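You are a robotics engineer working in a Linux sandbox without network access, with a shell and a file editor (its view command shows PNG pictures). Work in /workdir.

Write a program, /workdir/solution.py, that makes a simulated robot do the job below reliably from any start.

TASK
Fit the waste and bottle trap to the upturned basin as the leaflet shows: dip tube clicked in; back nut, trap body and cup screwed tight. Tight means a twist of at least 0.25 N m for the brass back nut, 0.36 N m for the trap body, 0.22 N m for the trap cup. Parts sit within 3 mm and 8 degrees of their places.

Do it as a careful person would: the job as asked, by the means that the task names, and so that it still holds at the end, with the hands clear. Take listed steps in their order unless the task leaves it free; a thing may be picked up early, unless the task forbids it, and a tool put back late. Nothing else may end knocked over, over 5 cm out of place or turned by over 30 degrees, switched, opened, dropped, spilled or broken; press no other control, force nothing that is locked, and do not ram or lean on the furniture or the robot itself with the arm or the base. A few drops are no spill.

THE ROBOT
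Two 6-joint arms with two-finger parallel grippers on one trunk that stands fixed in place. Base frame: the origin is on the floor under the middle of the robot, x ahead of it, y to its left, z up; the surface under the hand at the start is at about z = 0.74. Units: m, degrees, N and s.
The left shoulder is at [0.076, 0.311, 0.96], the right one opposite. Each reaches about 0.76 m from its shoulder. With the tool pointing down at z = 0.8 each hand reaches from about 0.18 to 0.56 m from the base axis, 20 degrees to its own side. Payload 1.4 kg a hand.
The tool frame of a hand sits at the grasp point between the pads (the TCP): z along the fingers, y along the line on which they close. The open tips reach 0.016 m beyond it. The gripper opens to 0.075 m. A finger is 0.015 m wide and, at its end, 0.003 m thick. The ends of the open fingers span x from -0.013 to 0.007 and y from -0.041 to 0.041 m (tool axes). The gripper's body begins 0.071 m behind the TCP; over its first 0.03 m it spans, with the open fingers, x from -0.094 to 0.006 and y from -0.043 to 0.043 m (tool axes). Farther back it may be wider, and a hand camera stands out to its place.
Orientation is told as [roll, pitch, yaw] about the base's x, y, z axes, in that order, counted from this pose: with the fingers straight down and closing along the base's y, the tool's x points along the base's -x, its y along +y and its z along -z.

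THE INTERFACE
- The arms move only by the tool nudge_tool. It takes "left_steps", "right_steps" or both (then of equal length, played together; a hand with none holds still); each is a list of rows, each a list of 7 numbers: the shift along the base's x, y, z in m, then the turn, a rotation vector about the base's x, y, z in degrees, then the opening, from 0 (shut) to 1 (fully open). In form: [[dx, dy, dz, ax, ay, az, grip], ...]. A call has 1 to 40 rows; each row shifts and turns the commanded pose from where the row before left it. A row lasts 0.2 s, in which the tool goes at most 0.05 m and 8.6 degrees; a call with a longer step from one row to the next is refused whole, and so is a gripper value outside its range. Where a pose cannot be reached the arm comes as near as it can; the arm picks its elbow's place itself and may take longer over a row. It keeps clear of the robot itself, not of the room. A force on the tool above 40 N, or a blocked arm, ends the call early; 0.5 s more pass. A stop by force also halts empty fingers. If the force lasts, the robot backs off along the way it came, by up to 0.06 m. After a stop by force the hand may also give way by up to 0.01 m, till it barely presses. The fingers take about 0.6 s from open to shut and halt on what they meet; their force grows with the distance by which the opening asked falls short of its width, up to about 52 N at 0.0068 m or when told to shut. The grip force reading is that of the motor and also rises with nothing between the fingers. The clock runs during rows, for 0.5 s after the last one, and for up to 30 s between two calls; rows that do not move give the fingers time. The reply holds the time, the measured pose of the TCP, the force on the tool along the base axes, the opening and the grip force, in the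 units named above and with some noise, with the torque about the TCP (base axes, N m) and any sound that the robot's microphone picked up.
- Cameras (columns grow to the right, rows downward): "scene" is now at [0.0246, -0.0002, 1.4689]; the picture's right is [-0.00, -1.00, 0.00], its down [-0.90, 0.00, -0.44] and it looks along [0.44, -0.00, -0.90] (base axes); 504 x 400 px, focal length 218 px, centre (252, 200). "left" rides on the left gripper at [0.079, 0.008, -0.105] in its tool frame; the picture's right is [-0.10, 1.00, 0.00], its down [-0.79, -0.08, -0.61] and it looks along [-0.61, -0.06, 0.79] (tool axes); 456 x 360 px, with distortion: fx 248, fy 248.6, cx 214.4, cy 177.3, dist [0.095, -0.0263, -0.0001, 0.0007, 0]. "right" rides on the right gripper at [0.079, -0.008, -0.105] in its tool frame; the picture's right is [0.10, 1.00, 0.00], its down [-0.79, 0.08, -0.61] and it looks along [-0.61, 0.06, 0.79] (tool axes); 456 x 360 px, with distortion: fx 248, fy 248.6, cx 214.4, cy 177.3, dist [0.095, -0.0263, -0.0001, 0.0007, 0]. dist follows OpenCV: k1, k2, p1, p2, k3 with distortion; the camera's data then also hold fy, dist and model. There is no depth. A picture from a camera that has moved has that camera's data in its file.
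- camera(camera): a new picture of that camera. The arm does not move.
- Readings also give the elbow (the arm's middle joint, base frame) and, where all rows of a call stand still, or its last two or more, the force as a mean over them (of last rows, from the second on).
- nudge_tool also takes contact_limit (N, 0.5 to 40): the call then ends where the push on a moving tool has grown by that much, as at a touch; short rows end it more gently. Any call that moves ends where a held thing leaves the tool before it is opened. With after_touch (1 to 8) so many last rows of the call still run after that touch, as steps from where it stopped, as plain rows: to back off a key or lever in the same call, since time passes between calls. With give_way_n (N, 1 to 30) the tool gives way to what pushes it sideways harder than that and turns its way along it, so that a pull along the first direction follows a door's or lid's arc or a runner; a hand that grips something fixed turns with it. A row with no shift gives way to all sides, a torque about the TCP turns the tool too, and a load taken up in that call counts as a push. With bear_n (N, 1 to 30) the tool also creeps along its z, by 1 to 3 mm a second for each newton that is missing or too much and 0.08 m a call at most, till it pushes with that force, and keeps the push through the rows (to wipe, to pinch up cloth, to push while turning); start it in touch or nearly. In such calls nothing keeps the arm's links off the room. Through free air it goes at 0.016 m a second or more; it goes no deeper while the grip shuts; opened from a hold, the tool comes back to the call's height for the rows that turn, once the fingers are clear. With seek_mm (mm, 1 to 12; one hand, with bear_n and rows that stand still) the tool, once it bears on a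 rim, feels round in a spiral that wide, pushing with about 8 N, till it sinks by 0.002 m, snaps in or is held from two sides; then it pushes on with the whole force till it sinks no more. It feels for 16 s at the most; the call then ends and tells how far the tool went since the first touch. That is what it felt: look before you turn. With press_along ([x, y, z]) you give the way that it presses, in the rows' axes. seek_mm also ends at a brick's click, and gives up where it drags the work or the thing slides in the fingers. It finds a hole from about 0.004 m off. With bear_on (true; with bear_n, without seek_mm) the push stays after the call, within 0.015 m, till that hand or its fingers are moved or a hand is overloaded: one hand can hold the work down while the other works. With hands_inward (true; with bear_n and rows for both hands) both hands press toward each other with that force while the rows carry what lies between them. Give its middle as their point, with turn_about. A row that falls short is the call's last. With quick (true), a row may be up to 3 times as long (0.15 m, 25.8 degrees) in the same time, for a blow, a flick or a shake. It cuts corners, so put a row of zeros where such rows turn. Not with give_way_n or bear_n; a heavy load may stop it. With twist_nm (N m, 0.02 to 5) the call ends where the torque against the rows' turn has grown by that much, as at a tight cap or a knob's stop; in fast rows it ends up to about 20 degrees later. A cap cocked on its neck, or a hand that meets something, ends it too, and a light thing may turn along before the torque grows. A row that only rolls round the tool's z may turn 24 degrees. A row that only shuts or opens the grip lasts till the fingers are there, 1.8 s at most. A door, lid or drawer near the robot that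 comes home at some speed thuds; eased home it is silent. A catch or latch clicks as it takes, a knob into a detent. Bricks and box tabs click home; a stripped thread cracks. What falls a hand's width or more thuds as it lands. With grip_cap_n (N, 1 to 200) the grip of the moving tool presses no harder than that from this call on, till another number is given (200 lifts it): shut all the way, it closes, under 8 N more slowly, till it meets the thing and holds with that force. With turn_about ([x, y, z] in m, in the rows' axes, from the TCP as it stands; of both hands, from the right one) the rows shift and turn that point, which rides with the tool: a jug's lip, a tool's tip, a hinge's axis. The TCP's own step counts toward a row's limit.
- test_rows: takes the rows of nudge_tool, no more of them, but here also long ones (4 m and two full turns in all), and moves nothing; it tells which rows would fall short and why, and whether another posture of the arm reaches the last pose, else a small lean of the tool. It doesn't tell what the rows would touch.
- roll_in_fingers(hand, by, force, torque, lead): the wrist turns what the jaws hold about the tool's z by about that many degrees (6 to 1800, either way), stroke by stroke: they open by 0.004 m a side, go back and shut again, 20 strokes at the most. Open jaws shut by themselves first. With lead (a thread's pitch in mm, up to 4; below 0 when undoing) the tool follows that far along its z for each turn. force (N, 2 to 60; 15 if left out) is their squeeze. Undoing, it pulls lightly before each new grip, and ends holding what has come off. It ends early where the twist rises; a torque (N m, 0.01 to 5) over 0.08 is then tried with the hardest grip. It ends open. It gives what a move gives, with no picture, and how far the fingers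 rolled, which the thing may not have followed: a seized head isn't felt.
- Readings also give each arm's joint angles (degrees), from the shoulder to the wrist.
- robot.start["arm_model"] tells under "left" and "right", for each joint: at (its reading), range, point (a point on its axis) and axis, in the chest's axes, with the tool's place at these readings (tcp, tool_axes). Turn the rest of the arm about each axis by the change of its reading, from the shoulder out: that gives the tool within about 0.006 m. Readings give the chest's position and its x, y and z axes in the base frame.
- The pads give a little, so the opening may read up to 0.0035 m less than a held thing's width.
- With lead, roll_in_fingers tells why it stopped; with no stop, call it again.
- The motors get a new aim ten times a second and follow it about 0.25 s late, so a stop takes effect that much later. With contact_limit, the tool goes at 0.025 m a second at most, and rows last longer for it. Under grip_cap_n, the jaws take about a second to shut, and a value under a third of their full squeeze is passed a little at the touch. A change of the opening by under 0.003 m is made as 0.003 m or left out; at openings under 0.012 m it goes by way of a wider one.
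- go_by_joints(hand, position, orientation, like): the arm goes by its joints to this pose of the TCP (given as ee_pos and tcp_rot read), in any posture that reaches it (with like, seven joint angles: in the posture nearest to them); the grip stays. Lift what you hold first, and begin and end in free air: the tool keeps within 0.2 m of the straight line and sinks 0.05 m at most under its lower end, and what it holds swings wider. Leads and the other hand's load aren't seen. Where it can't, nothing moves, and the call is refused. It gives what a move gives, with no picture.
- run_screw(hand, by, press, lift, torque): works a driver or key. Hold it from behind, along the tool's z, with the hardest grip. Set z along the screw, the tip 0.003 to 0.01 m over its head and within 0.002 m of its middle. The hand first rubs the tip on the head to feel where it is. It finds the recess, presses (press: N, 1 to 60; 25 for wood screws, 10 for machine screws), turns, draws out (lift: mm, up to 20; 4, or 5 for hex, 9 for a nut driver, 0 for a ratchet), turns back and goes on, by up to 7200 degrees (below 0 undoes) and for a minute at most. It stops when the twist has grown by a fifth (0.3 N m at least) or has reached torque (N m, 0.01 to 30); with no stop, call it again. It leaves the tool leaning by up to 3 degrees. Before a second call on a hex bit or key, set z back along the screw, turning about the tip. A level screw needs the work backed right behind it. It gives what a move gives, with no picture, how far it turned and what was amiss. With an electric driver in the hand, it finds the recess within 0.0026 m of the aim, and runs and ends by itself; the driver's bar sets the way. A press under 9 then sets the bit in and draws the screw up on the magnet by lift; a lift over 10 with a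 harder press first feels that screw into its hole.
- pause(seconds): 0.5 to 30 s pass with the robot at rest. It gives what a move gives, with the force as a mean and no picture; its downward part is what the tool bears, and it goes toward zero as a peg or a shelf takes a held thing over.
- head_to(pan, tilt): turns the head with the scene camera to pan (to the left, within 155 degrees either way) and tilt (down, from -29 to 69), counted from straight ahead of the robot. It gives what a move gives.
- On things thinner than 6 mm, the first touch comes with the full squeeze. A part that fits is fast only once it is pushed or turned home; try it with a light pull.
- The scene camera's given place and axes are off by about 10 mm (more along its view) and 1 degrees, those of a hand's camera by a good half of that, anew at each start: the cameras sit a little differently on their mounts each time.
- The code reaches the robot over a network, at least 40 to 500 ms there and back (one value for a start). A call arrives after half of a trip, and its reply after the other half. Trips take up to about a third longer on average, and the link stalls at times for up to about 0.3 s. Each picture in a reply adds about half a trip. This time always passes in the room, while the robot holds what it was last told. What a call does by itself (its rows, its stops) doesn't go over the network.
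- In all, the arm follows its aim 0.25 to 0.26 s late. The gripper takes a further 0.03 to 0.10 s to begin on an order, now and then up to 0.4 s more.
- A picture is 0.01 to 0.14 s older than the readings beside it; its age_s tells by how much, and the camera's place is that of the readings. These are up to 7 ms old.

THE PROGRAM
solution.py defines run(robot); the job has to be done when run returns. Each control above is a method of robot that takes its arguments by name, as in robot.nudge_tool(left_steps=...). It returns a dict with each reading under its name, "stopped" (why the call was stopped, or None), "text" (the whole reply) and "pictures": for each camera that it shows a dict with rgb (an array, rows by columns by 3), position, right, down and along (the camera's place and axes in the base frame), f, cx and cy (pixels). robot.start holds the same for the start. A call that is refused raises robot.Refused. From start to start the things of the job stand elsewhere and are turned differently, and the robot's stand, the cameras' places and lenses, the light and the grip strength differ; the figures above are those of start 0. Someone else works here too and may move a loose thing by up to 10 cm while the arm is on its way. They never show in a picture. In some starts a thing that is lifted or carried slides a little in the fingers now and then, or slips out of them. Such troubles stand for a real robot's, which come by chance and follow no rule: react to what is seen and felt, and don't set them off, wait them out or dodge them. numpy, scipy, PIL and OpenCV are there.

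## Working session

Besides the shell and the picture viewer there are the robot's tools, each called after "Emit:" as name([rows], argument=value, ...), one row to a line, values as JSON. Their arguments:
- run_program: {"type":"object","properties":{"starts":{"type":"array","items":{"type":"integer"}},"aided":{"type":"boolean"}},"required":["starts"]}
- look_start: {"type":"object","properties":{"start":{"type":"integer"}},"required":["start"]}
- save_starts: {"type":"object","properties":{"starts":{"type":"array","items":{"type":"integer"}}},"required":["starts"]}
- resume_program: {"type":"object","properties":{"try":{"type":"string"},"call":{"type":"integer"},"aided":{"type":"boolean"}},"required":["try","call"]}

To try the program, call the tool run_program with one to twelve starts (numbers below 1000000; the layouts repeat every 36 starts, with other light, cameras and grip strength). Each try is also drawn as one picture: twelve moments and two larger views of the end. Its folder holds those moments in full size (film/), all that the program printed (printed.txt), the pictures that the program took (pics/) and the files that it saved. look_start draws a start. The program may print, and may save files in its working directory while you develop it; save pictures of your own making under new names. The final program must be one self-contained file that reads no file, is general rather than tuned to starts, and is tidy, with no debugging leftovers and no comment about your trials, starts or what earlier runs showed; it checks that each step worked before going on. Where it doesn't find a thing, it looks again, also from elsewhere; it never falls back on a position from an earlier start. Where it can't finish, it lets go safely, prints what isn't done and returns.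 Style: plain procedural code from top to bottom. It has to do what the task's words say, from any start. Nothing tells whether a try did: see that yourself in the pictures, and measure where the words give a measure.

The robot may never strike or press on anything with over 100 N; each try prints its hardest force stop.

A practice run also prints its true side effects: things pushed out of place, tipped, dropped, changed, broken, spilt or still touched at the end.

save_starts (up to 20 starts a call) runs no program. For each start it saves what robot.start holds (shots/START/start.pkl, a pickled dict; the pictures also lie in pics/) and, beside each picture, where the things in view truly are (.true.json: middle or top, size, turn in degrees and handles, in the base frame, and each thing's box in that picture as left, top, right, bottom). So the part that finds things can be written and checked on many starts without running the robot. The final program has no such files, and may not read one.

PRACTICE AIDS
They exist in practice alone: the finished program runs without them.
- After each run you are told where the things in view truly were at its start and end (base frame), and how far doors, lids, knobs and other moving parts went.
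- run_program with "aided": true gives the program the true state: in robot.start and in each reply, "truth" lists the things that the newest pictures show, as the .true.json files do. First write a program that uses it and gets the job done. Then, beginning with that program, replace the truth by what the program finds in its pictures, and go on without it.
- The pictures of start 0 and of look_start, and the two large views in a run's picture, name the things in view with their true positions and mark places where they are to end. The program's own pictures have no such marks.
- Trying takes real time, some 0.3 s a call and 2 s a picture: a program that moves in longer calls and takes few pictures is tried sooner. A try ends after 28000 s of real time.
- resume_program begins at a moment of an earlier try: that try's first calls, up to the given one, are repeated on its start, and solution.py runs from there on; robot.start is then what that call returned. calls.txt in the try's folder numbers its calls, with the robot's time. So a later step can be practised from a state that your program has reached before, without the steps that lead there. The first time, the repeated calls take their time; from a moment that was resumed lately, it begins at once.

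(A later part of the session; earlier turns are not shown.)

```bash
cd /workdir; wc -l src/*
```

```text
    62 src/devtools.py
   294 src/s1_arm.py
   439 src/s2_vision.py
   151 src/s3_room.py
   344 src/s4_find.py
   208 src/s5_grasp.py
   186 src/s6_handle.py
   338 src/s7_fit.py
   106 src/s9_run.py
  2128 total
```

```bash
cd /workdir; cat src/s1_arm.py src/s2_vision.py
```

```text
"""Fits the waste and the bottle trap to the upturned basin, in the leaflet's order."""
import cv2
import numpy as np
from scipy.optimize import least_squares
from scipy.spatial.transform import Rotation

UP = np.array([0.0, 0.0, 1.0])
TABLE = 0.74
OPEN = 0.075
SIDE = {'left': 1.0, 'right': -1.0}
S = {}  # what is known of the robot and the table


# ---------------------------------------------------------------- geometry

def unit(v):
    return v / np.linalg.norm(v, axis=-1, keepdims=True).clip(1e-12)


def turn(v):
    v = np.asarray(v, float)
    return Rotation.from_rotvec(v.reshape(-1, 3)).as_matrix().reshape(v.shape + (3,))


def turn_of(R):
    return Rotation.from_matrix(R).as_rotvec()


def yawed(degrees):
    a = np.radians(np.asarray(degrees, float))
    c, s, zero = np.cos(a), np.sin(a), np.zeros_like(a)
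    return np.stack([c, -s, zero, s, c, zero, zero, zero, zero + 1], -1).reshape(a.shape + (3, 3))


def yaw_of(v):
    return np.degrees(np.arctan2(v[..., 1], v[..., 0]))


def lean_of(v):
    """Degrees between a direction and the vertical."""
    return np.degrees(np.arccos(abs(v[..., 2]).clip(0, 1)))


def wrap(degrees):
    return (degrees + 180) % 360 - 180


def apply(R, v):
    return (R @ np.asarray(v)[..., None])[..., 0]


def apart(a, b):
    """Distance as seen from above."""
    return np.linalg.norm((a - b)[..., :2], axis=-1)


def at_height(p, z):
    return p * [1, 1, 0] + np.asarray(z)[..., None] * UP


def combine(*values):
    """Every combination of the given values, as one flat array for each."""
    return [grid.ravel() for grid in np.meshgrid(*[np.asarray(v, float) for v in values])]


# ---------------------------------------------------------------- arm model

DOWN_POSE = np.diag([-1.0, 1.0, -1.0])
SHOULDER = {hand: np.array([0.06, 0.3 * side, 0.96]) for hand, side in SIDE.items()}
UPPER, FORE, FORE_BEND, WRIST = 0.264, np.hypot(0.245, 0.06), np.arctan2(0.06, 0.245), 0.074
ROLL_TO_TCP = np.array([0.044, 0.0, 0.1663])
Q_LOW = np.radians([-148, -88, 24, -88, 2, -118])
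Q_HIGH = np.radians([173, 118, 175, 88, 178, 118])
# usual size of an arm's errors: joint zeros, tool offset, sag, and the pixels by which glare narrows the waste's bore
ERROR_SCALE = np.r_[np.radians([0.7, 2.5, 2.5, 3, 1.5, 2]), [0.001] * 3, np.radians([1.5, 1, 1]), 0.6]


def tilted(heading, tilt):
    """Tool axes with the closing line level and the fingers leaning toward the heading."""
    return yawed(heading) @ turn(np.radians(np.asarray(tilt, float))[..., None] * [0, -1, 0]) @ DOWN_POSE


def heading_of(R):
    return wrap(yaw_of(R[..., 1]) - 90)


def bearing(hand, p):
    return yaw_of(p - SHOULDER[hand])


def arm_points(hand, q):
    """Elbow, wrist and the centre of the hand's joints. Joints: swing, shoulder, elbow, pitch, lean, roll."""
    swing, shoulder, elbow, wrist = np.moveaxis(q, -1, 0)[:4]
    fore, pitch = shoulder + elbow - np.pi / 2 - FORE_BEND, shoulder + elbow + wrist - np.pi
    out = 0.02 + np.cumsum([UPPER * np.sin(shoulder), FORE * np.cos(fore), -WRIST * np.sin(pitch)], 0)
    z = np.cumsum([UPPER * np.cos(shoulder), -FORE * np.sin(fore), -WRIST * np.cos(pitch)], 0)
    return SHOULDER[hand] + np.stack([out * np.cos(swing), out * np.sin(swing), z], -1)


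def forward(hand, q):
    angles = np.stack([q[..., 0], q[..., 1:4].sum(-1) - np.pi, np.pi / 2 - q[..., 4]], -1)
    R = Rotation.from_euler('ZYX', angles.reshape(-1, 3)).as_matrix().reshape(angles.shape + (3,))
    R = R @ yawed(-np.degrees(q[..., 5])) @ DOWN_POSE
    return arm_points(hand, q)[2] + R @ ROLL_TO_TCP, R


def inverse(hand, p, R):
    centre = p - R @ ROLL_TO_TCP - SHOULDER[hand]
    swing = yaw_of(centre)
    M = yawed(-swing) @ R @ DOWN_POSE
    pitch = np.arctan2(M[..., 0, 2], M[..., 2, 2])
    pitch = np.where(pitch > 2, pitch - 2 * np.pi, pitch)
    out = np.hypot(centre[..., 0], centre[..., 1]) - 0.02 + WRIST * np.sin(pitch)
    z = centre[..., 2] + WRIST * np.cos(pitch)
    bend = np.arccos(np.clip((out ** 2 + z ** 2 - UPPER ** 2 - FORE ** 2) / (2 * UPPER * FORE), -1, 1))
    shoulder = np.arctan2(out, z) - np.arctan2(FORE * np.sin(bend), UPPER + FORE * np.cos(bend))
    elbow = bend + FORE_BEND
    lean = np.pi / 2 + np.arcsin(np.clip(M[..., 1, 2], -1, 1))
    roll = -np.arctan2(M[..., 1, 0], M[..., 1, 1])
    return np.stack([np.radians(swing), shoulder, elbow, pitch + np.pi - shoulder - elbow, lean, roll], -1)


def margin(q):
    return np.degrees(np.minimum(q - Q_LOW, Q_HIGH - q).min(-1))


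def joint_error(q, errors):
    """What the joints truly differ from their readings: zero offsets and sag under the arm's weight."""
    d = np.zeros_like(q) + errors[:6]
    d[..., 1] += errors[9] * np.sin(q[..., 1])
    d[..., 2] += errors[10] * np.sin(q[..., 1] + q[..., 2] - FORE_BEND)
    d[..., 3] += errors[11] * np.sin(q[..., 1:4].sum(-1)) * np.sin(q[..., 4])
    return d


def true_pose(hand, q, errors=None):
    errors = S['errors'][hand] if errors is None else errors
    p, R = forward(hand, q + joint_error(q, errors))
    return p + R @ errors[6:9], R


def solve(hand, p, R):
    """Joint readings at which the tool truly has this pose."""
    errors = S['errors'][hand]
    q = inverse(hand, p - R @ errors[6:9], R)
    return q - joint_error(q - joint_error(q, errors), errors)


def read_pose(hand):
    R = Rotation.from_euler('xyz', S['reply'][hand + '_tcp_rot'], degrees=True).as_matrix() @ DOWN_POSE
    return np.array(S['reply'][hand + '_ee_pos'], float), R


def joints(hand):
    return inverse(hand, *read_pose(hand))


def pose(hand):
    return true_pose(hand, joints(hand))


def width(hand):
    return S['reply'][hand + '_grip_width']


def twist(hand):
    """Torque that resists a clockwise turn about the vertical through the tool."""
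    return S['reply'][hand + '_wrist_torque'][2]


# ---------------------------------------------------------------- moving

SAG = np.radians([0, -0.21, -0.17, 0, 0, 0])
FRICTION = np.radians([0.42, -0.08, 0.99, 0.86, 0.81, 0.69])
FRICTION_PER_METRE = np.radians([0, 3.66, 0, 0, 0, 0])
STIFFNESS = np.array([80, 80, 80, 10, 10, 10])  # N m per radian
LEAST_MOVE = np.radians([1.0, -1.2, 1.5, -1.5, 1.5, 1.5])


def send(hand, aims, rest=3, **options):
    """Play joint aims as rows of the tool, in whole tenths of a mm. False if the arm was stopped or fell short."""
    rows = []
    for aim in aims:
        (p0, R0), (p, R) = S['sent'][hand], forward(hand, aim)
        shift, rotation = p - p0, np.degrees(turn_of(R @ R0.T))
        n = int(max(np.linalg.norm(shift) / 0.049, np.linalg.norm(rotation) / 8.5)) + 1
        shift, rotation = np.round(shift / n, 4), np.round(rotation / n, 2)
        rows += [[*shift.tolist(), *rotation.tolist(), S['grip'][hand]]] * n
        S['sent'][hand] = p0 + n * shift, turn(np.radians(n * rotation)) @ R0
    rows += [[0, 0, 0, 0, 0, 0, S['grip'][hand]]] * rest
    S['heard'] = ''
    for first in range(0, len(rows), 40):
        reply = S['reply'] = S['robot'].nudge_tool(**{hand + '_steps': rows[first:first + 40]}, **options)
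        note(reply)  # dev
        S['heard'] += reply['text']
        if reply['stopped'] or 'as far as the arm can' in reply['text']:
            S['sent'][hand], S['lead'][hand] = read_pose(hand), np.zeros(6)
            if hand in S['held'] and 'left the tool' in reply['text']:
                check_held(hand)
            return False
    return True


def follow(hand, qs, bias=0.0, **options):
    """Go through joint postures, leading each joint by as much as friction makes it trail."""
    last, lead, aims = joints(hand), S['lead'][hand], []
    for q, extra in zip(qs, bias + 0 * qs):
        step = np.where(abs(q - last) > np.radians(0.04), q - last, 0)
        friction = FRICTION + FRICTION_PER_METRE * apart(arm_points(hand, q)[2], SHOULDER[hand])
        lead = np.where(step != 0, SAG + np.sign(step) * friction, lead)
        last = last + step
        aims.append(q + lead + extra)
    S['lead'][hand] = lead
    return send(hand, aims, **options)


def go(hand, p, R, step=0.01, **options):
    """Go in a straight line."""
    p0, R0 = pose(hand)
    v = turn_of(R @ R0.T)
    n = int(max(np.linalg.norm(p - p0) / step, np.degrees(np.linalg.norm(v)) / 6)) + 1
    u = np.arange(1, n + 1)[:, None] / n
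    qs = solve(hand, p0 + u * (p - p0), turn(u * v) @ R0)
    return follow(hand, qs.clip(Q_LOW + 0.03, Q_HIGH - 0.03), **options)


def lift(hand, height):
    p, R = pose(hand)
    return go(hand, p + UP * height, R)


def helix(p, R, axis, degrees, rises):
    """A pose turned about a vertical axis and raised."""
    Y = yawed(degrees)
    return axis + apply(Y, p - axis) + np.asarray(rises)[..., None] * UP, Y @ R


def stroke(hand, p, R, axis, straight=0.0, bias=0.0, size=1.0):
    """Rise and come down to a pose with a slight turn about a vertical axis, the last stretch straight.

    Every joint then ends a move of its own, so none sticks. Gives by how much the joints missed the pose.
    """
    rises = np.linspace(straight + 0.03 * size, 0, int(straight / 0.005) + 11)
    share = (rises - straight).clip(0) / (0.03 * size)
    for twirl in (15, 7, -7, 0):
        qs = solve(hand, *helix(p, R, axis, share * twirl * size, rises))
        if margin(qs).min() > 2:
            break
    span = qs[0] - solve(hand, p + UP * straight, R)
    way = np.sign(np.where(abs(span) > np.radians(0.3) * size, span, LEAST_MOVE))
    qs += share[:, None] * (way * np.maximum(abs(span), abs(LEAST_MOVE) * max(size, 0.5)) - span)
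    up = qs[rises > min(pose(hand)[0][2] - p[2] + 0.004, rises[0] - 0.001)][::3][::-1]
    follow(hand, np.vstack([up, qs[:1], qs]).clip(Q_LOW + 0.03, Q_HIGH - 0.03), bias)
    dump('strokes', (hand, qs[-1], qs[-1] - joints(hand), bias + 0 * span, span, straight, twirl, p - pose(hand)[0]))  # dev
    return qs[-1] - joints(hand)


def come_to(hand, p, R, axis, straight, bias, tolerance, size=1.0):
    """Stroke down to a pose till the hand is there, ready to go on along that axis. bias: how a like stroke missed."""
    needs = [bias]
    for tries in range(8):
        bias = np.mean(needs, 0).clip(-0.025, 0.025)
        needs.append(bias + stroke(hand, p, R, axis, straight, bias, size))
        off = (pose(hand)[0] + pose(hand)[1] @ (R.T @ (axis - p)) - axis) * [1, 1, 0.6]
        say('    off', mm(off)) if np.linalg.norm(off) > tolerance and DEV.get('offs') else None  # dev
        if np.linalg.norm(off) < tolerance + 0.00015 * tries or S['reply']['stopped']:
            break
    say('    OFF', mm(off), np.degrees(bias).round(1)) if np.linalg.norm(off) > tolerance + 0.00015 * tries else None  # dev
    S['line'] = dict(p=p, R=R, axis=axis, bias=np.mean(needs, 0).clip(-0.025, 0.025))


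def spiral(hand, degrees, depth, force=0.0, **options):
    """Go on clockwise about the axis and down it, leading the joints for a push straight down."""
    line, n = S['line'], int(max(abs(degrees) / 3.2, abs(depth) / 0.003, force / 3)) + 1
    u = np.arange(1, n + 1) / n
    p, R = helix(line['p'], line['R'], line['axis'], -degrees * u, -depth * u)
    qs = solve(hand, p, R).clip(Q_LOW + 0.02, Q_HIGH - 0.02)
    rise = (forward(hand, qs[:, None] + 1e-5 * np.eye(6))[0] - forward(hand, qs)[0][:, None])[..., 2] / 1e-5
    push = line.get('force', 0) + u * (force - line.get('force', 0))
    done = follow(hand, qs, line['bias'] - push[:, None] * rise / STIFFNESS, **options)
    line.update(zip('pR', (p[-1], R[-1]) if done else pose(hand)), force=force * done)
    S['touched'] += 1
    return done


def held_up_by(hand):
    """How far the hand is above where it was told to be."""
    return pose(hand)[0][2] - S['line']['p'][2]


def set_grip(hand, opening, force=200, rows=4):
    S['grip'][hand] = float(np.clip(opening / OPEN, 0, 1))
    send(hand, [], rest=rows, grip_cap_n=force)
    return width(hand)
# ---------------------------------------------------------------- shapes of the parts

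def ring(inner, outer, foot, top):
    return [(inner, foot), (outer, foot), (outer, top), (inner, top)]


def solid(profile, branch_at=None, hexagon=False, smooth=(), oval=(1, 1)):
    """A turned solid from its corners (radius, height) in mm, anticlockwise. A branch lies along the part's x."""
    P = np.array(profile, float)
    low = P[:, 1].min() - 100
    air = np.ones((int(np.ptp(P[:, 1]) * 4) + 801, int(P[:, 0].max() * 4) + 401), np.uint8)
    cv2.fillPoly(air, [np.round((P - [0, low]) * 64).astype(np.int32)], 0, shift=4)
    gap = (cv2.distanceTransform(air, cv2.DIST_L2, 5) - cv2.distanceTransform(1 - air, cv2.DIST_L2, 5)) / 4000
    axes = np.eye(3) if branch_at is None else turn([0, np.pi / 2, 0])
    return dict(P=P / 1000, gap=gap, low=low / 1000, origin=UP * (branch_at or 0) / 1000, axes=axes,
                hexagon=hexagon, smooth=smooth, oval=np.r_[oval, 1])


ROUND = [(28 + 2 * np.sin(a), 2 - 2 * np.cos(a)) for a in (np.arange(12) + 0.5) * np.pi / 6]
SHAPE = dict(
    rubber=[solid(ring(24, 29.5, 0.7, 5.3))],
    white=[solid(ring(24, 29.5, 0.6, 2.4))],
    red=[solid(ring(14, 20, 0.6, 2.4))],
    blue=[solid(ROUND, smooth=range(12))],
    collar=[solid(ring(24, 29, 0.5, 19.5)), solid(ring(7.2, 9.2, 28, 51.5), branch_at=10)],
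    nut=[solid(ring(23.7, 29.5, 0, 1.8)), solid(ring(23.7, 26.5, 1, 11), hexagon=True)],
    tube=[solid(ring(14.3, 16.1, 0.3, 79.7))],
    cup=[solid([(26, 0), (30, 0), (30, 37.5), (25.2, 46), (0, 46), (0, 43), (26, 43)])],
    body=[solid([(21.2, 0), (26.9, 0), (26.9, 15), (23.8, 15), (23.8, 18.5), (29.1, 22.5), (29.1, 57.5),
                 (26, 57.5), (26, 70), (22.1, 70)]),
          solid([(14, 26), (16.6, 26), (16.6, 39.7), (17.5, 39.7), (17.5, 58), (14, 58)], branch_at=39)],
    waste=[solid([(12, -62), (22.4, -62), (22.4, -16), (19.6, -15.5), (19.6, -2.7), (14, -2.7), (14, 0), (12, 0)])],
    basin=[solid([(0, -132), (132, -132), (132, -130), (124, -130), (120, -112), (110, -90), (95, -76), (70, -67),
                  (40, -63), (0, -62)], smooth=range(4, 9))])
BORE = 0.012
HEX_FROM = 0.0245  # radius beyond which the nut is six-sided


def kind(key):
    return key.split()[-1]


def hex_stretch(angle):
    return 1 / np.cos((angle + np.pi / 6) % (np.pi / 3) - np.pi / 6)


def distance(shape, c, A, X):
    """Distance of points from a shape at (c, A): below zero inside it, 0.1 m at the most."""
    gap = np.full(X.shape[:-1], 0.1)
    for s in shape:
        L = ((X - c) @ A - s['origin']) @ s['axes'] / s['oval']
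        r = np.hypot(L[..., 0], L[..., 1])
        if s['hexagon']:
            r = np.maximum(r / hex_stretch(np.arctan2(L[..., 1], L[..., 0])), np.minimum(r, HEX_FROM))
        i = ((L[..., 2] - s['low']) * 4000 + 0.5).astype(int).clip(0, s['gap'].shape[0] - 1)
        j = (r * 4000 + 0.5).astype(int).clip(0, s['gap'].shape[1] - 1)
        gap = np.minimum(gap, s['gap'][i, j])
    return gap


def solid_edges(s, eye):
    """Rims and side lines of a solid that face the eye: points, tangents, outward directions (zero on creases)."""
    P, edges = s['P'], []
    side = np.roll(P, -1, 0) - P
< truncated lines 359-471 >
    steps = steps[:, 1:] - 0.125
    way = unit((rise * np.exp(-((steps - off[:, None]) / 1.7) ** 2)[..., None]).sum(1))
    power = (rise * way[:, None]).sum(2).clip(1e-6) ** 2
    for _ in range(3):
        weight = power * np.exp(-((steps - off[:, None]) / 1.7) ** 2)
        off = (weight * steps).sum(1) / weight.sum(1)
    return off


def slopes(view, X, n, c):
    """How the edge points move along their normals as the shape shifts and turns about c."""
    px = project(view, X)
    G = np.stack([((project(view, X + d * 1e-5) - px) * n).sum(1) * 1e5 for d in np.eye(3)], 1)
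    return np.c_[G, np.cross(X - c, G)]


def refine(view, shape, c, A, loose, others=()):
    """Fit an outline to the picture's edges. loose: the expected error of place (m) and of turn (degrees)."""
    c0, A0 = c, A
    W = np.diag(1 / np.r_[np.broadcast_to(loose[0], 3), np.radians(np.broadcast_to(loose[1], 3))] ** 2)
    for reach in (4, 3, 2, 1.5, 1.5):
        X, T, O = outline(shape, c, A, view['eye'], others)
        px, n = flatten(view, X, T, O)
        off, sure = find_edges(view, px, n, reach)
        J, worth = slopes(view, X, n, c), np.where(O.any(1), 1, 0.6)
        away, d = np.r_[c - c0, turn_of(A @ A0.T)], np.zeros(6)
        for _ in range(6):
            w = sure * worth / (1 + ((off - J @ d) / (0.3 * reach)) ** 2) ** 2
            d = np.linalg.solve(J.T @ (J * w[:, None]) + W, J.T @ (w * off) - W @ away)
        c, A = c + d[:3], turn(d[3:]) @ A
    seen = worth * (sample(view['free'], px) > 0.99)
    match = (sure * worth * (abs(off - J @ d) < 0.8)).sum() / (seen.sum() + 3)
    fit = dict(c=c, A=A, shape=shape, match=match, seen=seen.sum())
    fit['dbg'] = px, w  # dev
    return fit


def shadow(view, shape, c, A):
    """The pixels that a shape covers."""
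    covered = np.zeros(view['grey'].shape, np.uint8)
    a = np.arange(25) * np.pi / 12
    for s in shape:
        rims = np.array([np.c_[r * np.cos(a), r * np.sin(a), 0 * a + z] for r, z in s['P']]) * s['oval']
        rims = (project(view, c + (rims @ s['axes'].T + s['origin']) @ A.T).clip(-2000, 2000) * 16).astype(np.int32)
        for i in range(len(rims)):
            for k in range(24):
                cv2.fillConvexPoly(covered, cv2.convexHull(rims[[i - 1, i], k:k + 2].reshape(4, 2)), 1, shift=4)
    return covered


def agreement(view, shape, c, A):
    """How well a shape covers what is not table there, and nothing else: 1 at best, or where the table is not read."""
    if 'off' not in view:
        return 1.0
    covered, free = shadow(view, shape, c, A), view['free'] > 0
    core = (cv2.erode(covered, np.ones((3, 3))) > 0) & free
    around = (cv2.dilate(covered, np.ones((17, 17))) > cv2.dilate(covered, np.ones((5, 5)))) & free
    thing, bare = view['off'] > 1, view['bare']
    gain = thing[core & bare].sum() - thing[around & bare].sum() + 0.6 * (core & ~bare).sum()
    return gain / max(core.sum(), 0.3 * covered.sum(), 10)


def search(view, shape, poses, span, depths, cue, others):
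    """Slide an outline over the picture; cue is a map that is high on the thing. Gives the best (score, c, A)."""
    cue = cv2.GaussianBlur(cue, (0, 0), 1.2)
    rise = np.dstack([cv2.Sobel(cue, cv2.CV_32F, *d, scale=1 / 8) for d in ((1, 0), (0, 1))])
    rise /= np.sqrt((rise * rise).sum(2, keepdims=True) + 0.02 ** 2)
    maps = np.dstack([cv2.GaussianBlur(view['flow'], (0, 0), 1.0) * 1.4, rise, np.full_like(view['free'], -0.15)])
    m = int(span * view['f'][0] / np.linalg.norm(poses[0][0] - view['eye'])) + 1
    maps, found = np.pad(maps * view['free'][..., None], ((2 * m, 2 * m), (2 * m, 2 * m), (0, 0))), []
    for c, A in poses:
        X, T, O = [v[::max(1, len(v) // 130)] for v in outline(shape, c, A, view['eye'], others)]
        worth = np.where(O.any(1), 1, 0.5)
        for depth in depths:
            c1 = view['eye'] + (c - view['eye']) * depth
            px, n = flatten(view, X + c1 - c, T, O)
            weights = np.c_[(n[:, 0] ** 2 - n[:, 1] ** 2) * worth, 2 * n[:, 0] * n[:, 1] * worth,
                            -n * O.any(1)[:, None], worth].astype(np.float32)
            score = np.zeros((2 * m + 1, 2 * m + 1), np.float32)
            for (x, y), weight in zip(np.round(px).astype(int) + 2 * m, weights):
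                if m <= x < maps.shape[1] - m and m <= y < maps.shape[0] - m:
                    score += maps[y - m:y + m + 1, x - m:x + m + 1] @ weight
            y, x = np.unravel_index(score.argmax(), score.shape)
            d0, d = unit(c1 - view['eye']), ray(view, project(view, c1) + [x - m, y - m])
            c1, A1 = view['eye'] + d * np.linalg.norm(c1 - view['eye']), turn(np.cross(d0, d) * 0.5) @ A
            found.append((score.max() / (worth.sum() + 1e-6) + 2 * agreement(view, shape, c1, A1), c1, A1))
    best = []
    for score, c1, A1 in sorted(found, key=lambda f: -f[0]):
        if all(np.linalg.norm(project(view, c1) - project(view, c2)) > 4 or np.linalg.norm(turn_of(A1 @ A2.T)) > 0.3
               for _, c2, A2 in best):
            best.append((score, c1, A1))
    return best[:4]


def locate(view, name, poses, span=0.025, loose=(0.02, 8), others=(), depths=(0.9, 0.95, 1, 1.05, 1.1), shape=None):
    """The best fit of a part's outline near the poses in which it is expected."""
    shape = shape or SHAPE[name]
    cues = dict(blue=view['cool'] - view['warm'], rubber=-view['light'], red=view['warm'], nut=view['warm'] - view['cool'])
    cue = cues.get(name, view['light'] * 0.3)
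    if name in ('red', 'blue'):
        view = dict(view, **edge_maps(cue * 96))
    if 'off' in view:
        cue = view['off'].clip(0, 2) * 0.1
    starts = search(view, shape, poses, span, depths, cue, others)
    starts.append((starts[-1][0], *poses[0]))
    fits = [dict(refine(view, shape, c, A, loose, others), score=score) for score, c, A in starts]
    for fit in fits:
        fit['agreement'] = agreement(view, shape, fit['c'], fit['A'])
    fit = max(fits, key=lambda f: f['match'] + f['agreement'] + 0.4 * f['score'])
    show_fit(view, name, fit)  # dev
    return fit


def find_bore(view, c, span, deep=0.02):
    """The waste's bore, a dark disc, near where it is expected. deep: by how much its distance may be off."""
    a = np.arange(48) * np.pi / 24
    spokes, away = np.c_[np.cos(a), np.sin(a), 0 * a], np.linalg.norm(c - view['eye'])
    rim, n = flatten(view, c + BORE * spokes, np.cross(UP, spokes), spokes)
    middle, light = rim.mean(0), np.log(cv2.GaussianBlur(view['grey'], (0, 0), 0.7) + 8)
    m = int(span * view['f'][0] / away) + 1
    shifts, scales = np.stack(combine(*[range(-m, m + 1)] * 2), 1)[:, None], 1 + np.linspace(-6, 6, 5) * deep
    scores = []
    for scale in scales:
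        px, within = middle + shifts + (rim - middle) * scale, middle + shifts + (rim - middle) * 0.5
        inner, core = sample(light, px - 1.5 * n), sample(light, within)
        rough = abs(np.c_[inner, core] - np.percentile(core, 30, 1)[:, None]).clip(0, 0.5)
        step = (sample(light, px + 1.5 * n) - inner).clip(None, 0.8) * sample(view['free'], px)
        scores.append(step.mean(1) - (rough * sample(view['free'], np.hstack([px, within]))).mean(1))
    k, i = np.unravel_index(np.argmax(scores), np.shape(scores))
    c = view['eye'] + ray(view, project(view, c) + shifts[i, 0]) * away / scales[k]
    steps = np.arange(-3.5, 3.55, 0.1)
    for _ in range(2):
        rim, n = flatten(view, c + BORE * spokes, np.cross(UP, spokes), spokes)
        free = sample(view['free'], rim) > 0.99
        if free.sum() < 12:
            return dict(c=c, match=0)
        rim, n = rim[free], n[free]
        grey = sample(view['grey'] ** DEV.get('g', 1), rim[:, None] + steps[:, None] * n[:, None], cv2.INTER_CUBIC)
        dark = grey[:, 5:15].mean(1, keepdims=True).clip(np.median(grey[:, 5:15]))
        bright = np.percentile(grey[:, 50:58].mean(1), DEV.get('pc', 35)) if DEV.get('pc', 35) else grey[:, 48:56].mean(1, keepdims=True)
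        off = steps[((grey > (dark + bright) / 2) & (steps > -2.45)).argmax(1)] - 0.05
        off = middle_of_blur(view, rim, n, off) if DEV.get('mb') else off
        J, along = slopes(view, c + BORE * spokes[free], n, c)[:, :3], unit(c - view['eye'])
        d = least_squares(lambda d: np.r_[J @ d / 1000 - off, 0.5 * (along @ (c + d / 1000 - view['eye']) - away) / deep],
                          np.zeros(3), loss='cauchy', f_scale=0.25)
        c = c + d.x / 1000
    good = abs(d.fun[:-1]) < 0.5
    fit = dict(c=c, A=np.eye(3), match=good.sum() / max(free.sum(), 24) * min(1, np.max(scores) / free.mean() / 0.3))
    show_fit(view, 'bore', dict(fit, dbg=(rim, good)))  # dev
    return fit


def off_table(view, area):
    """How far each pixel's tint is from the green of the table: 1 and more on things. area: where the table may be."""
    tint = np.dstack([view['warm'], view['cool']])
    green = area & (tint.sum(2) < np.percentile(tint.sum(2)[area], 25))
    usual = np.median(tint[green], 0)
    for _ in range(3):
        weight = cv2.GaussianBlur(green.astype(np.float32), (0, 0), 14)[..., None]
        local = (cv2.GaussianBlur(tint * green[..., None], (0, 0), 14) + 0.01 * usual) / (weight + 0.01)
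        off = ((tint - np.minimum(local, usual + 0.1)) / [0.1, 0.16]).max(2)
        green = area & (cv2.erode((off < 0.6).astype(np.uint8), np.ones((3, 3))) > 0)
    return off.astype(np.float32)


# ---------------------------------------------------------------- hand cameras and the arms' errors

FINGER = np.array([(-38.6, 0, -30.6), (-18.9, 0, 0), (-5.9, 0, 14.8), (-2.4, 0, 15.6), (6, 1.5, 19.3),
                   (7.4, 6.3, -14.1), (8.7, 12.6, -32.9), (10.3, 19.5, -54), (14.5, 16.7, -64.5)]) / 1000
FINGER_ROOT = np.array([(14, 20, -70), (-20, 30, -70), (-60, 0, -55)]) / 1000
PALM = np.array([(8, -90, -66), (8, 0, -66), (8, 90, -66), (8, 90, -120), (8, 0, -160), (8, -90, -120)]) / 1000


def find_mount(hand, views):
    """Where a camera truly sits on its hand, from the outline of the open fingers."""
    s = SIDE[hand]
    eye = np.array([0.079, 0.008 * s, -0.105])
    axes = Rotation.from_matrix([[-0.1 * s, 0.995, 0], [-0.787, -0.079 * s, -0.612], [-0.609, -0.061 * s, 0.791]])
    camera, X, T = dict(views[0], eye=eye, axes=axes.as_matrix()), [], []
    for sign in (1, -1):
        corners = (FINGER + [0, OPEN / 2, 0]) * [1, sign, 1]
        for a, b in zip(corners, corners[1:]):
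            n = max(2, int(np.linalg.norm(b - a) / 0.002))
            X.append(a + (b - a) * (np.arange(n)[:, None] + 0.5) / n)
            T.append(np.tile(unit(b - a), (n, 1)))
    X, T = np.concatenate(X), np.concatenate(T)
    shifts = np.stack(combine(*[np.arange(-0.018, 0.0181, 0.0012)] * 3), 1)
    flow = sample(cv2.GaussianBlur(sum(v['flow'] for v in views), (0, 0), 0.8), project(camera, X[::3] + shifts[:, None]))
    nx, ny = flatten(camera, X, T, T * 0)[1][::3].T
    c, A = shifts[(flow[..., 0] * (nx * nx - ny * ny) + flow[..., 1] * 2 * nx * ny).mean(1).argmax()], np.eye(3)
    W = np.diag(1 / np.repeat([0.006, 0.008], 3) ** 2)
    for reach in (3, 3, 2, 2, 1.5, 1.5):
        px, n = flatten(camera, X @ A.T + c, T @ A.T, T * 0)
        J = np.tile(slopes(camera, X @ A.T + c, n, c), (len(views), 1))
        off, sure = map(np.concatenate, zip(*[find_edges(v, px, n, reach) for v in views]))
        w = sure / (1 + (off / (0.4 * reach)) ** 2) ** 2 * 3 / len(views)
        d = np.linalg.solve(J.T @ (J * w[:, None]) + W, J.T @ (w * off) - W @ np.r_[c, turn_of(A)])
        c, A = c + d[:3], turn(d[3:]) @ A
    say('mount', hand, (c * 1e3).round(1), '%.2f' % (sure * (abs(off) < 0.8)).mean())  # dev
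    return (eye - c) @ A, camera['axes'] @ A


def placed(view):
    """A hand camera's view, put where the camera truly was by what is now known of the arm."""
    p, R = true_pose(view['hand'], view['q'])
    eye, axes = S['mount'][view['hand']]
    return dict(view, p=p, R=R, eye=p + R @ eye, axes=axes @ R.T)


def mask_hand(view, opening):
    free = view['free'].copy()
    finger = np.vstack([FINGER, FINGER_ROOT]) + [0, opening / 2, 0]
    for corners in (finger, finger * [1, -1, 1], PALM):
        cv2.fillPoly(free, [np.round(project(view, corners @ view['R'].T + view['p'])).astype(np.int32)], 0)
    return dict(view, free=cv2.erode(free, np.ones((5, 5), np.uint8)))


def look(hand):
    reply = S['robot'].camera(camera=hand)
    view = make_view(reply['pictures'][hand])
    eye, axes = S['told mount'][hand]
    R = view['axes'].T @ axes
    view.update(hand=hand, q=inverse(hand, view['eye'] - R @ eye, R))
    keep_picture(view, reply)  # dev
    return mask_hand(placed(view), width(hand))


def learn(view, label, point, level, match, normal=None):
    """Keep a sighting of a point at a known height, and fit the arms' errors to all sightings.

    Sightings with the same label are of the same point; normal is a direction that is truly vertical.
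    A picture tells a direction much better than a distance. Gives the point in the corrected frame.
    """
    away = np.linalg.norm(point - view['eye'])
    far, match = max(1, away / 0.13), min(1, match)
    weights = 1 / (0.0006 * far), match ** 4 / (0.001 * far ** 2), match ** 2 / (0.008 * far)
    upright = np.zeros(3) if normal is None else normal @ view['R']
    per_pixel = away ** 2 / (view['f'][0] * BORE) * (level == WASTE_TOP)
    S['sightings'].append((view['hand'], view['q'], (point - view['p']) @ view['R'], (point - view['eye']) @ view['R'] / away,
                           upright, label, level, per_pixel, *weights))
    hands, qs, points, rays, normals, labels, levels, per_pixel, across, along, steady = map(np.array, zip(*S['sightings']))
    same = (labels[:, None] == labels).astype(float)

    def compare(u):
        X, R, anchors = np.zeros_like(points), np.zeros((len(points), 3, 3)), [u]
        for hand, errors in zip(SIDE, u.reshape(2, -1) * ERROR_SCALE):
            mine, home = hands == hand, np.radians([-15 * SIDE[hand], 15, 110, 55, 90, 0])
            p, R1 = true_pose(hand, np.vstack([qs[mine], home]), errors)
            X[mine], R[mine] = p[:-1] + apply(R1[:-1], (points - rays * per_pixel[:, None] * errors[12])[mine]), R1[:-1]
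            anchors.append((p[-1] - forward(hand, home)[0]) / 0.004)
        X, d = X - levels[:, None] * UP, apply(R, rays)
        W = across[:, None, None] * np.eye(3) + (along - across)[:, None, None] * d[:, None] * d[:, :, None]
        M = (W @ W)[:, :2]
        shared = np.linalg.solve(np.tensordot(same, M[..., :2], 1), (same @ apply(M, X))[..., None])[..., 0]
        miss = X - np.c_[shared, 0 * levels]
        off = np.c_[apply(W, miss), apply(R, normals)[:, :2] * steady[:, None]].ravel()
        return np.concatenate(anchors + [off / (1 + (off / 2.5) ** 2) ** 0.25]), X[-1] + level * UP - d[-1] * (miss[-1] @ d[-1])

    u = np.concatenate([S['errors'][hand] / ERROR_SCALE for hand in SIDE])
    u = least_squares(lambda u: compare(u)[0], u, max_nfev=8).x
    S['errors'] = dict(zip(SIDE, u.reshape(2, -1) * ERROR_SCALE))
    return compare(u)[1]
```

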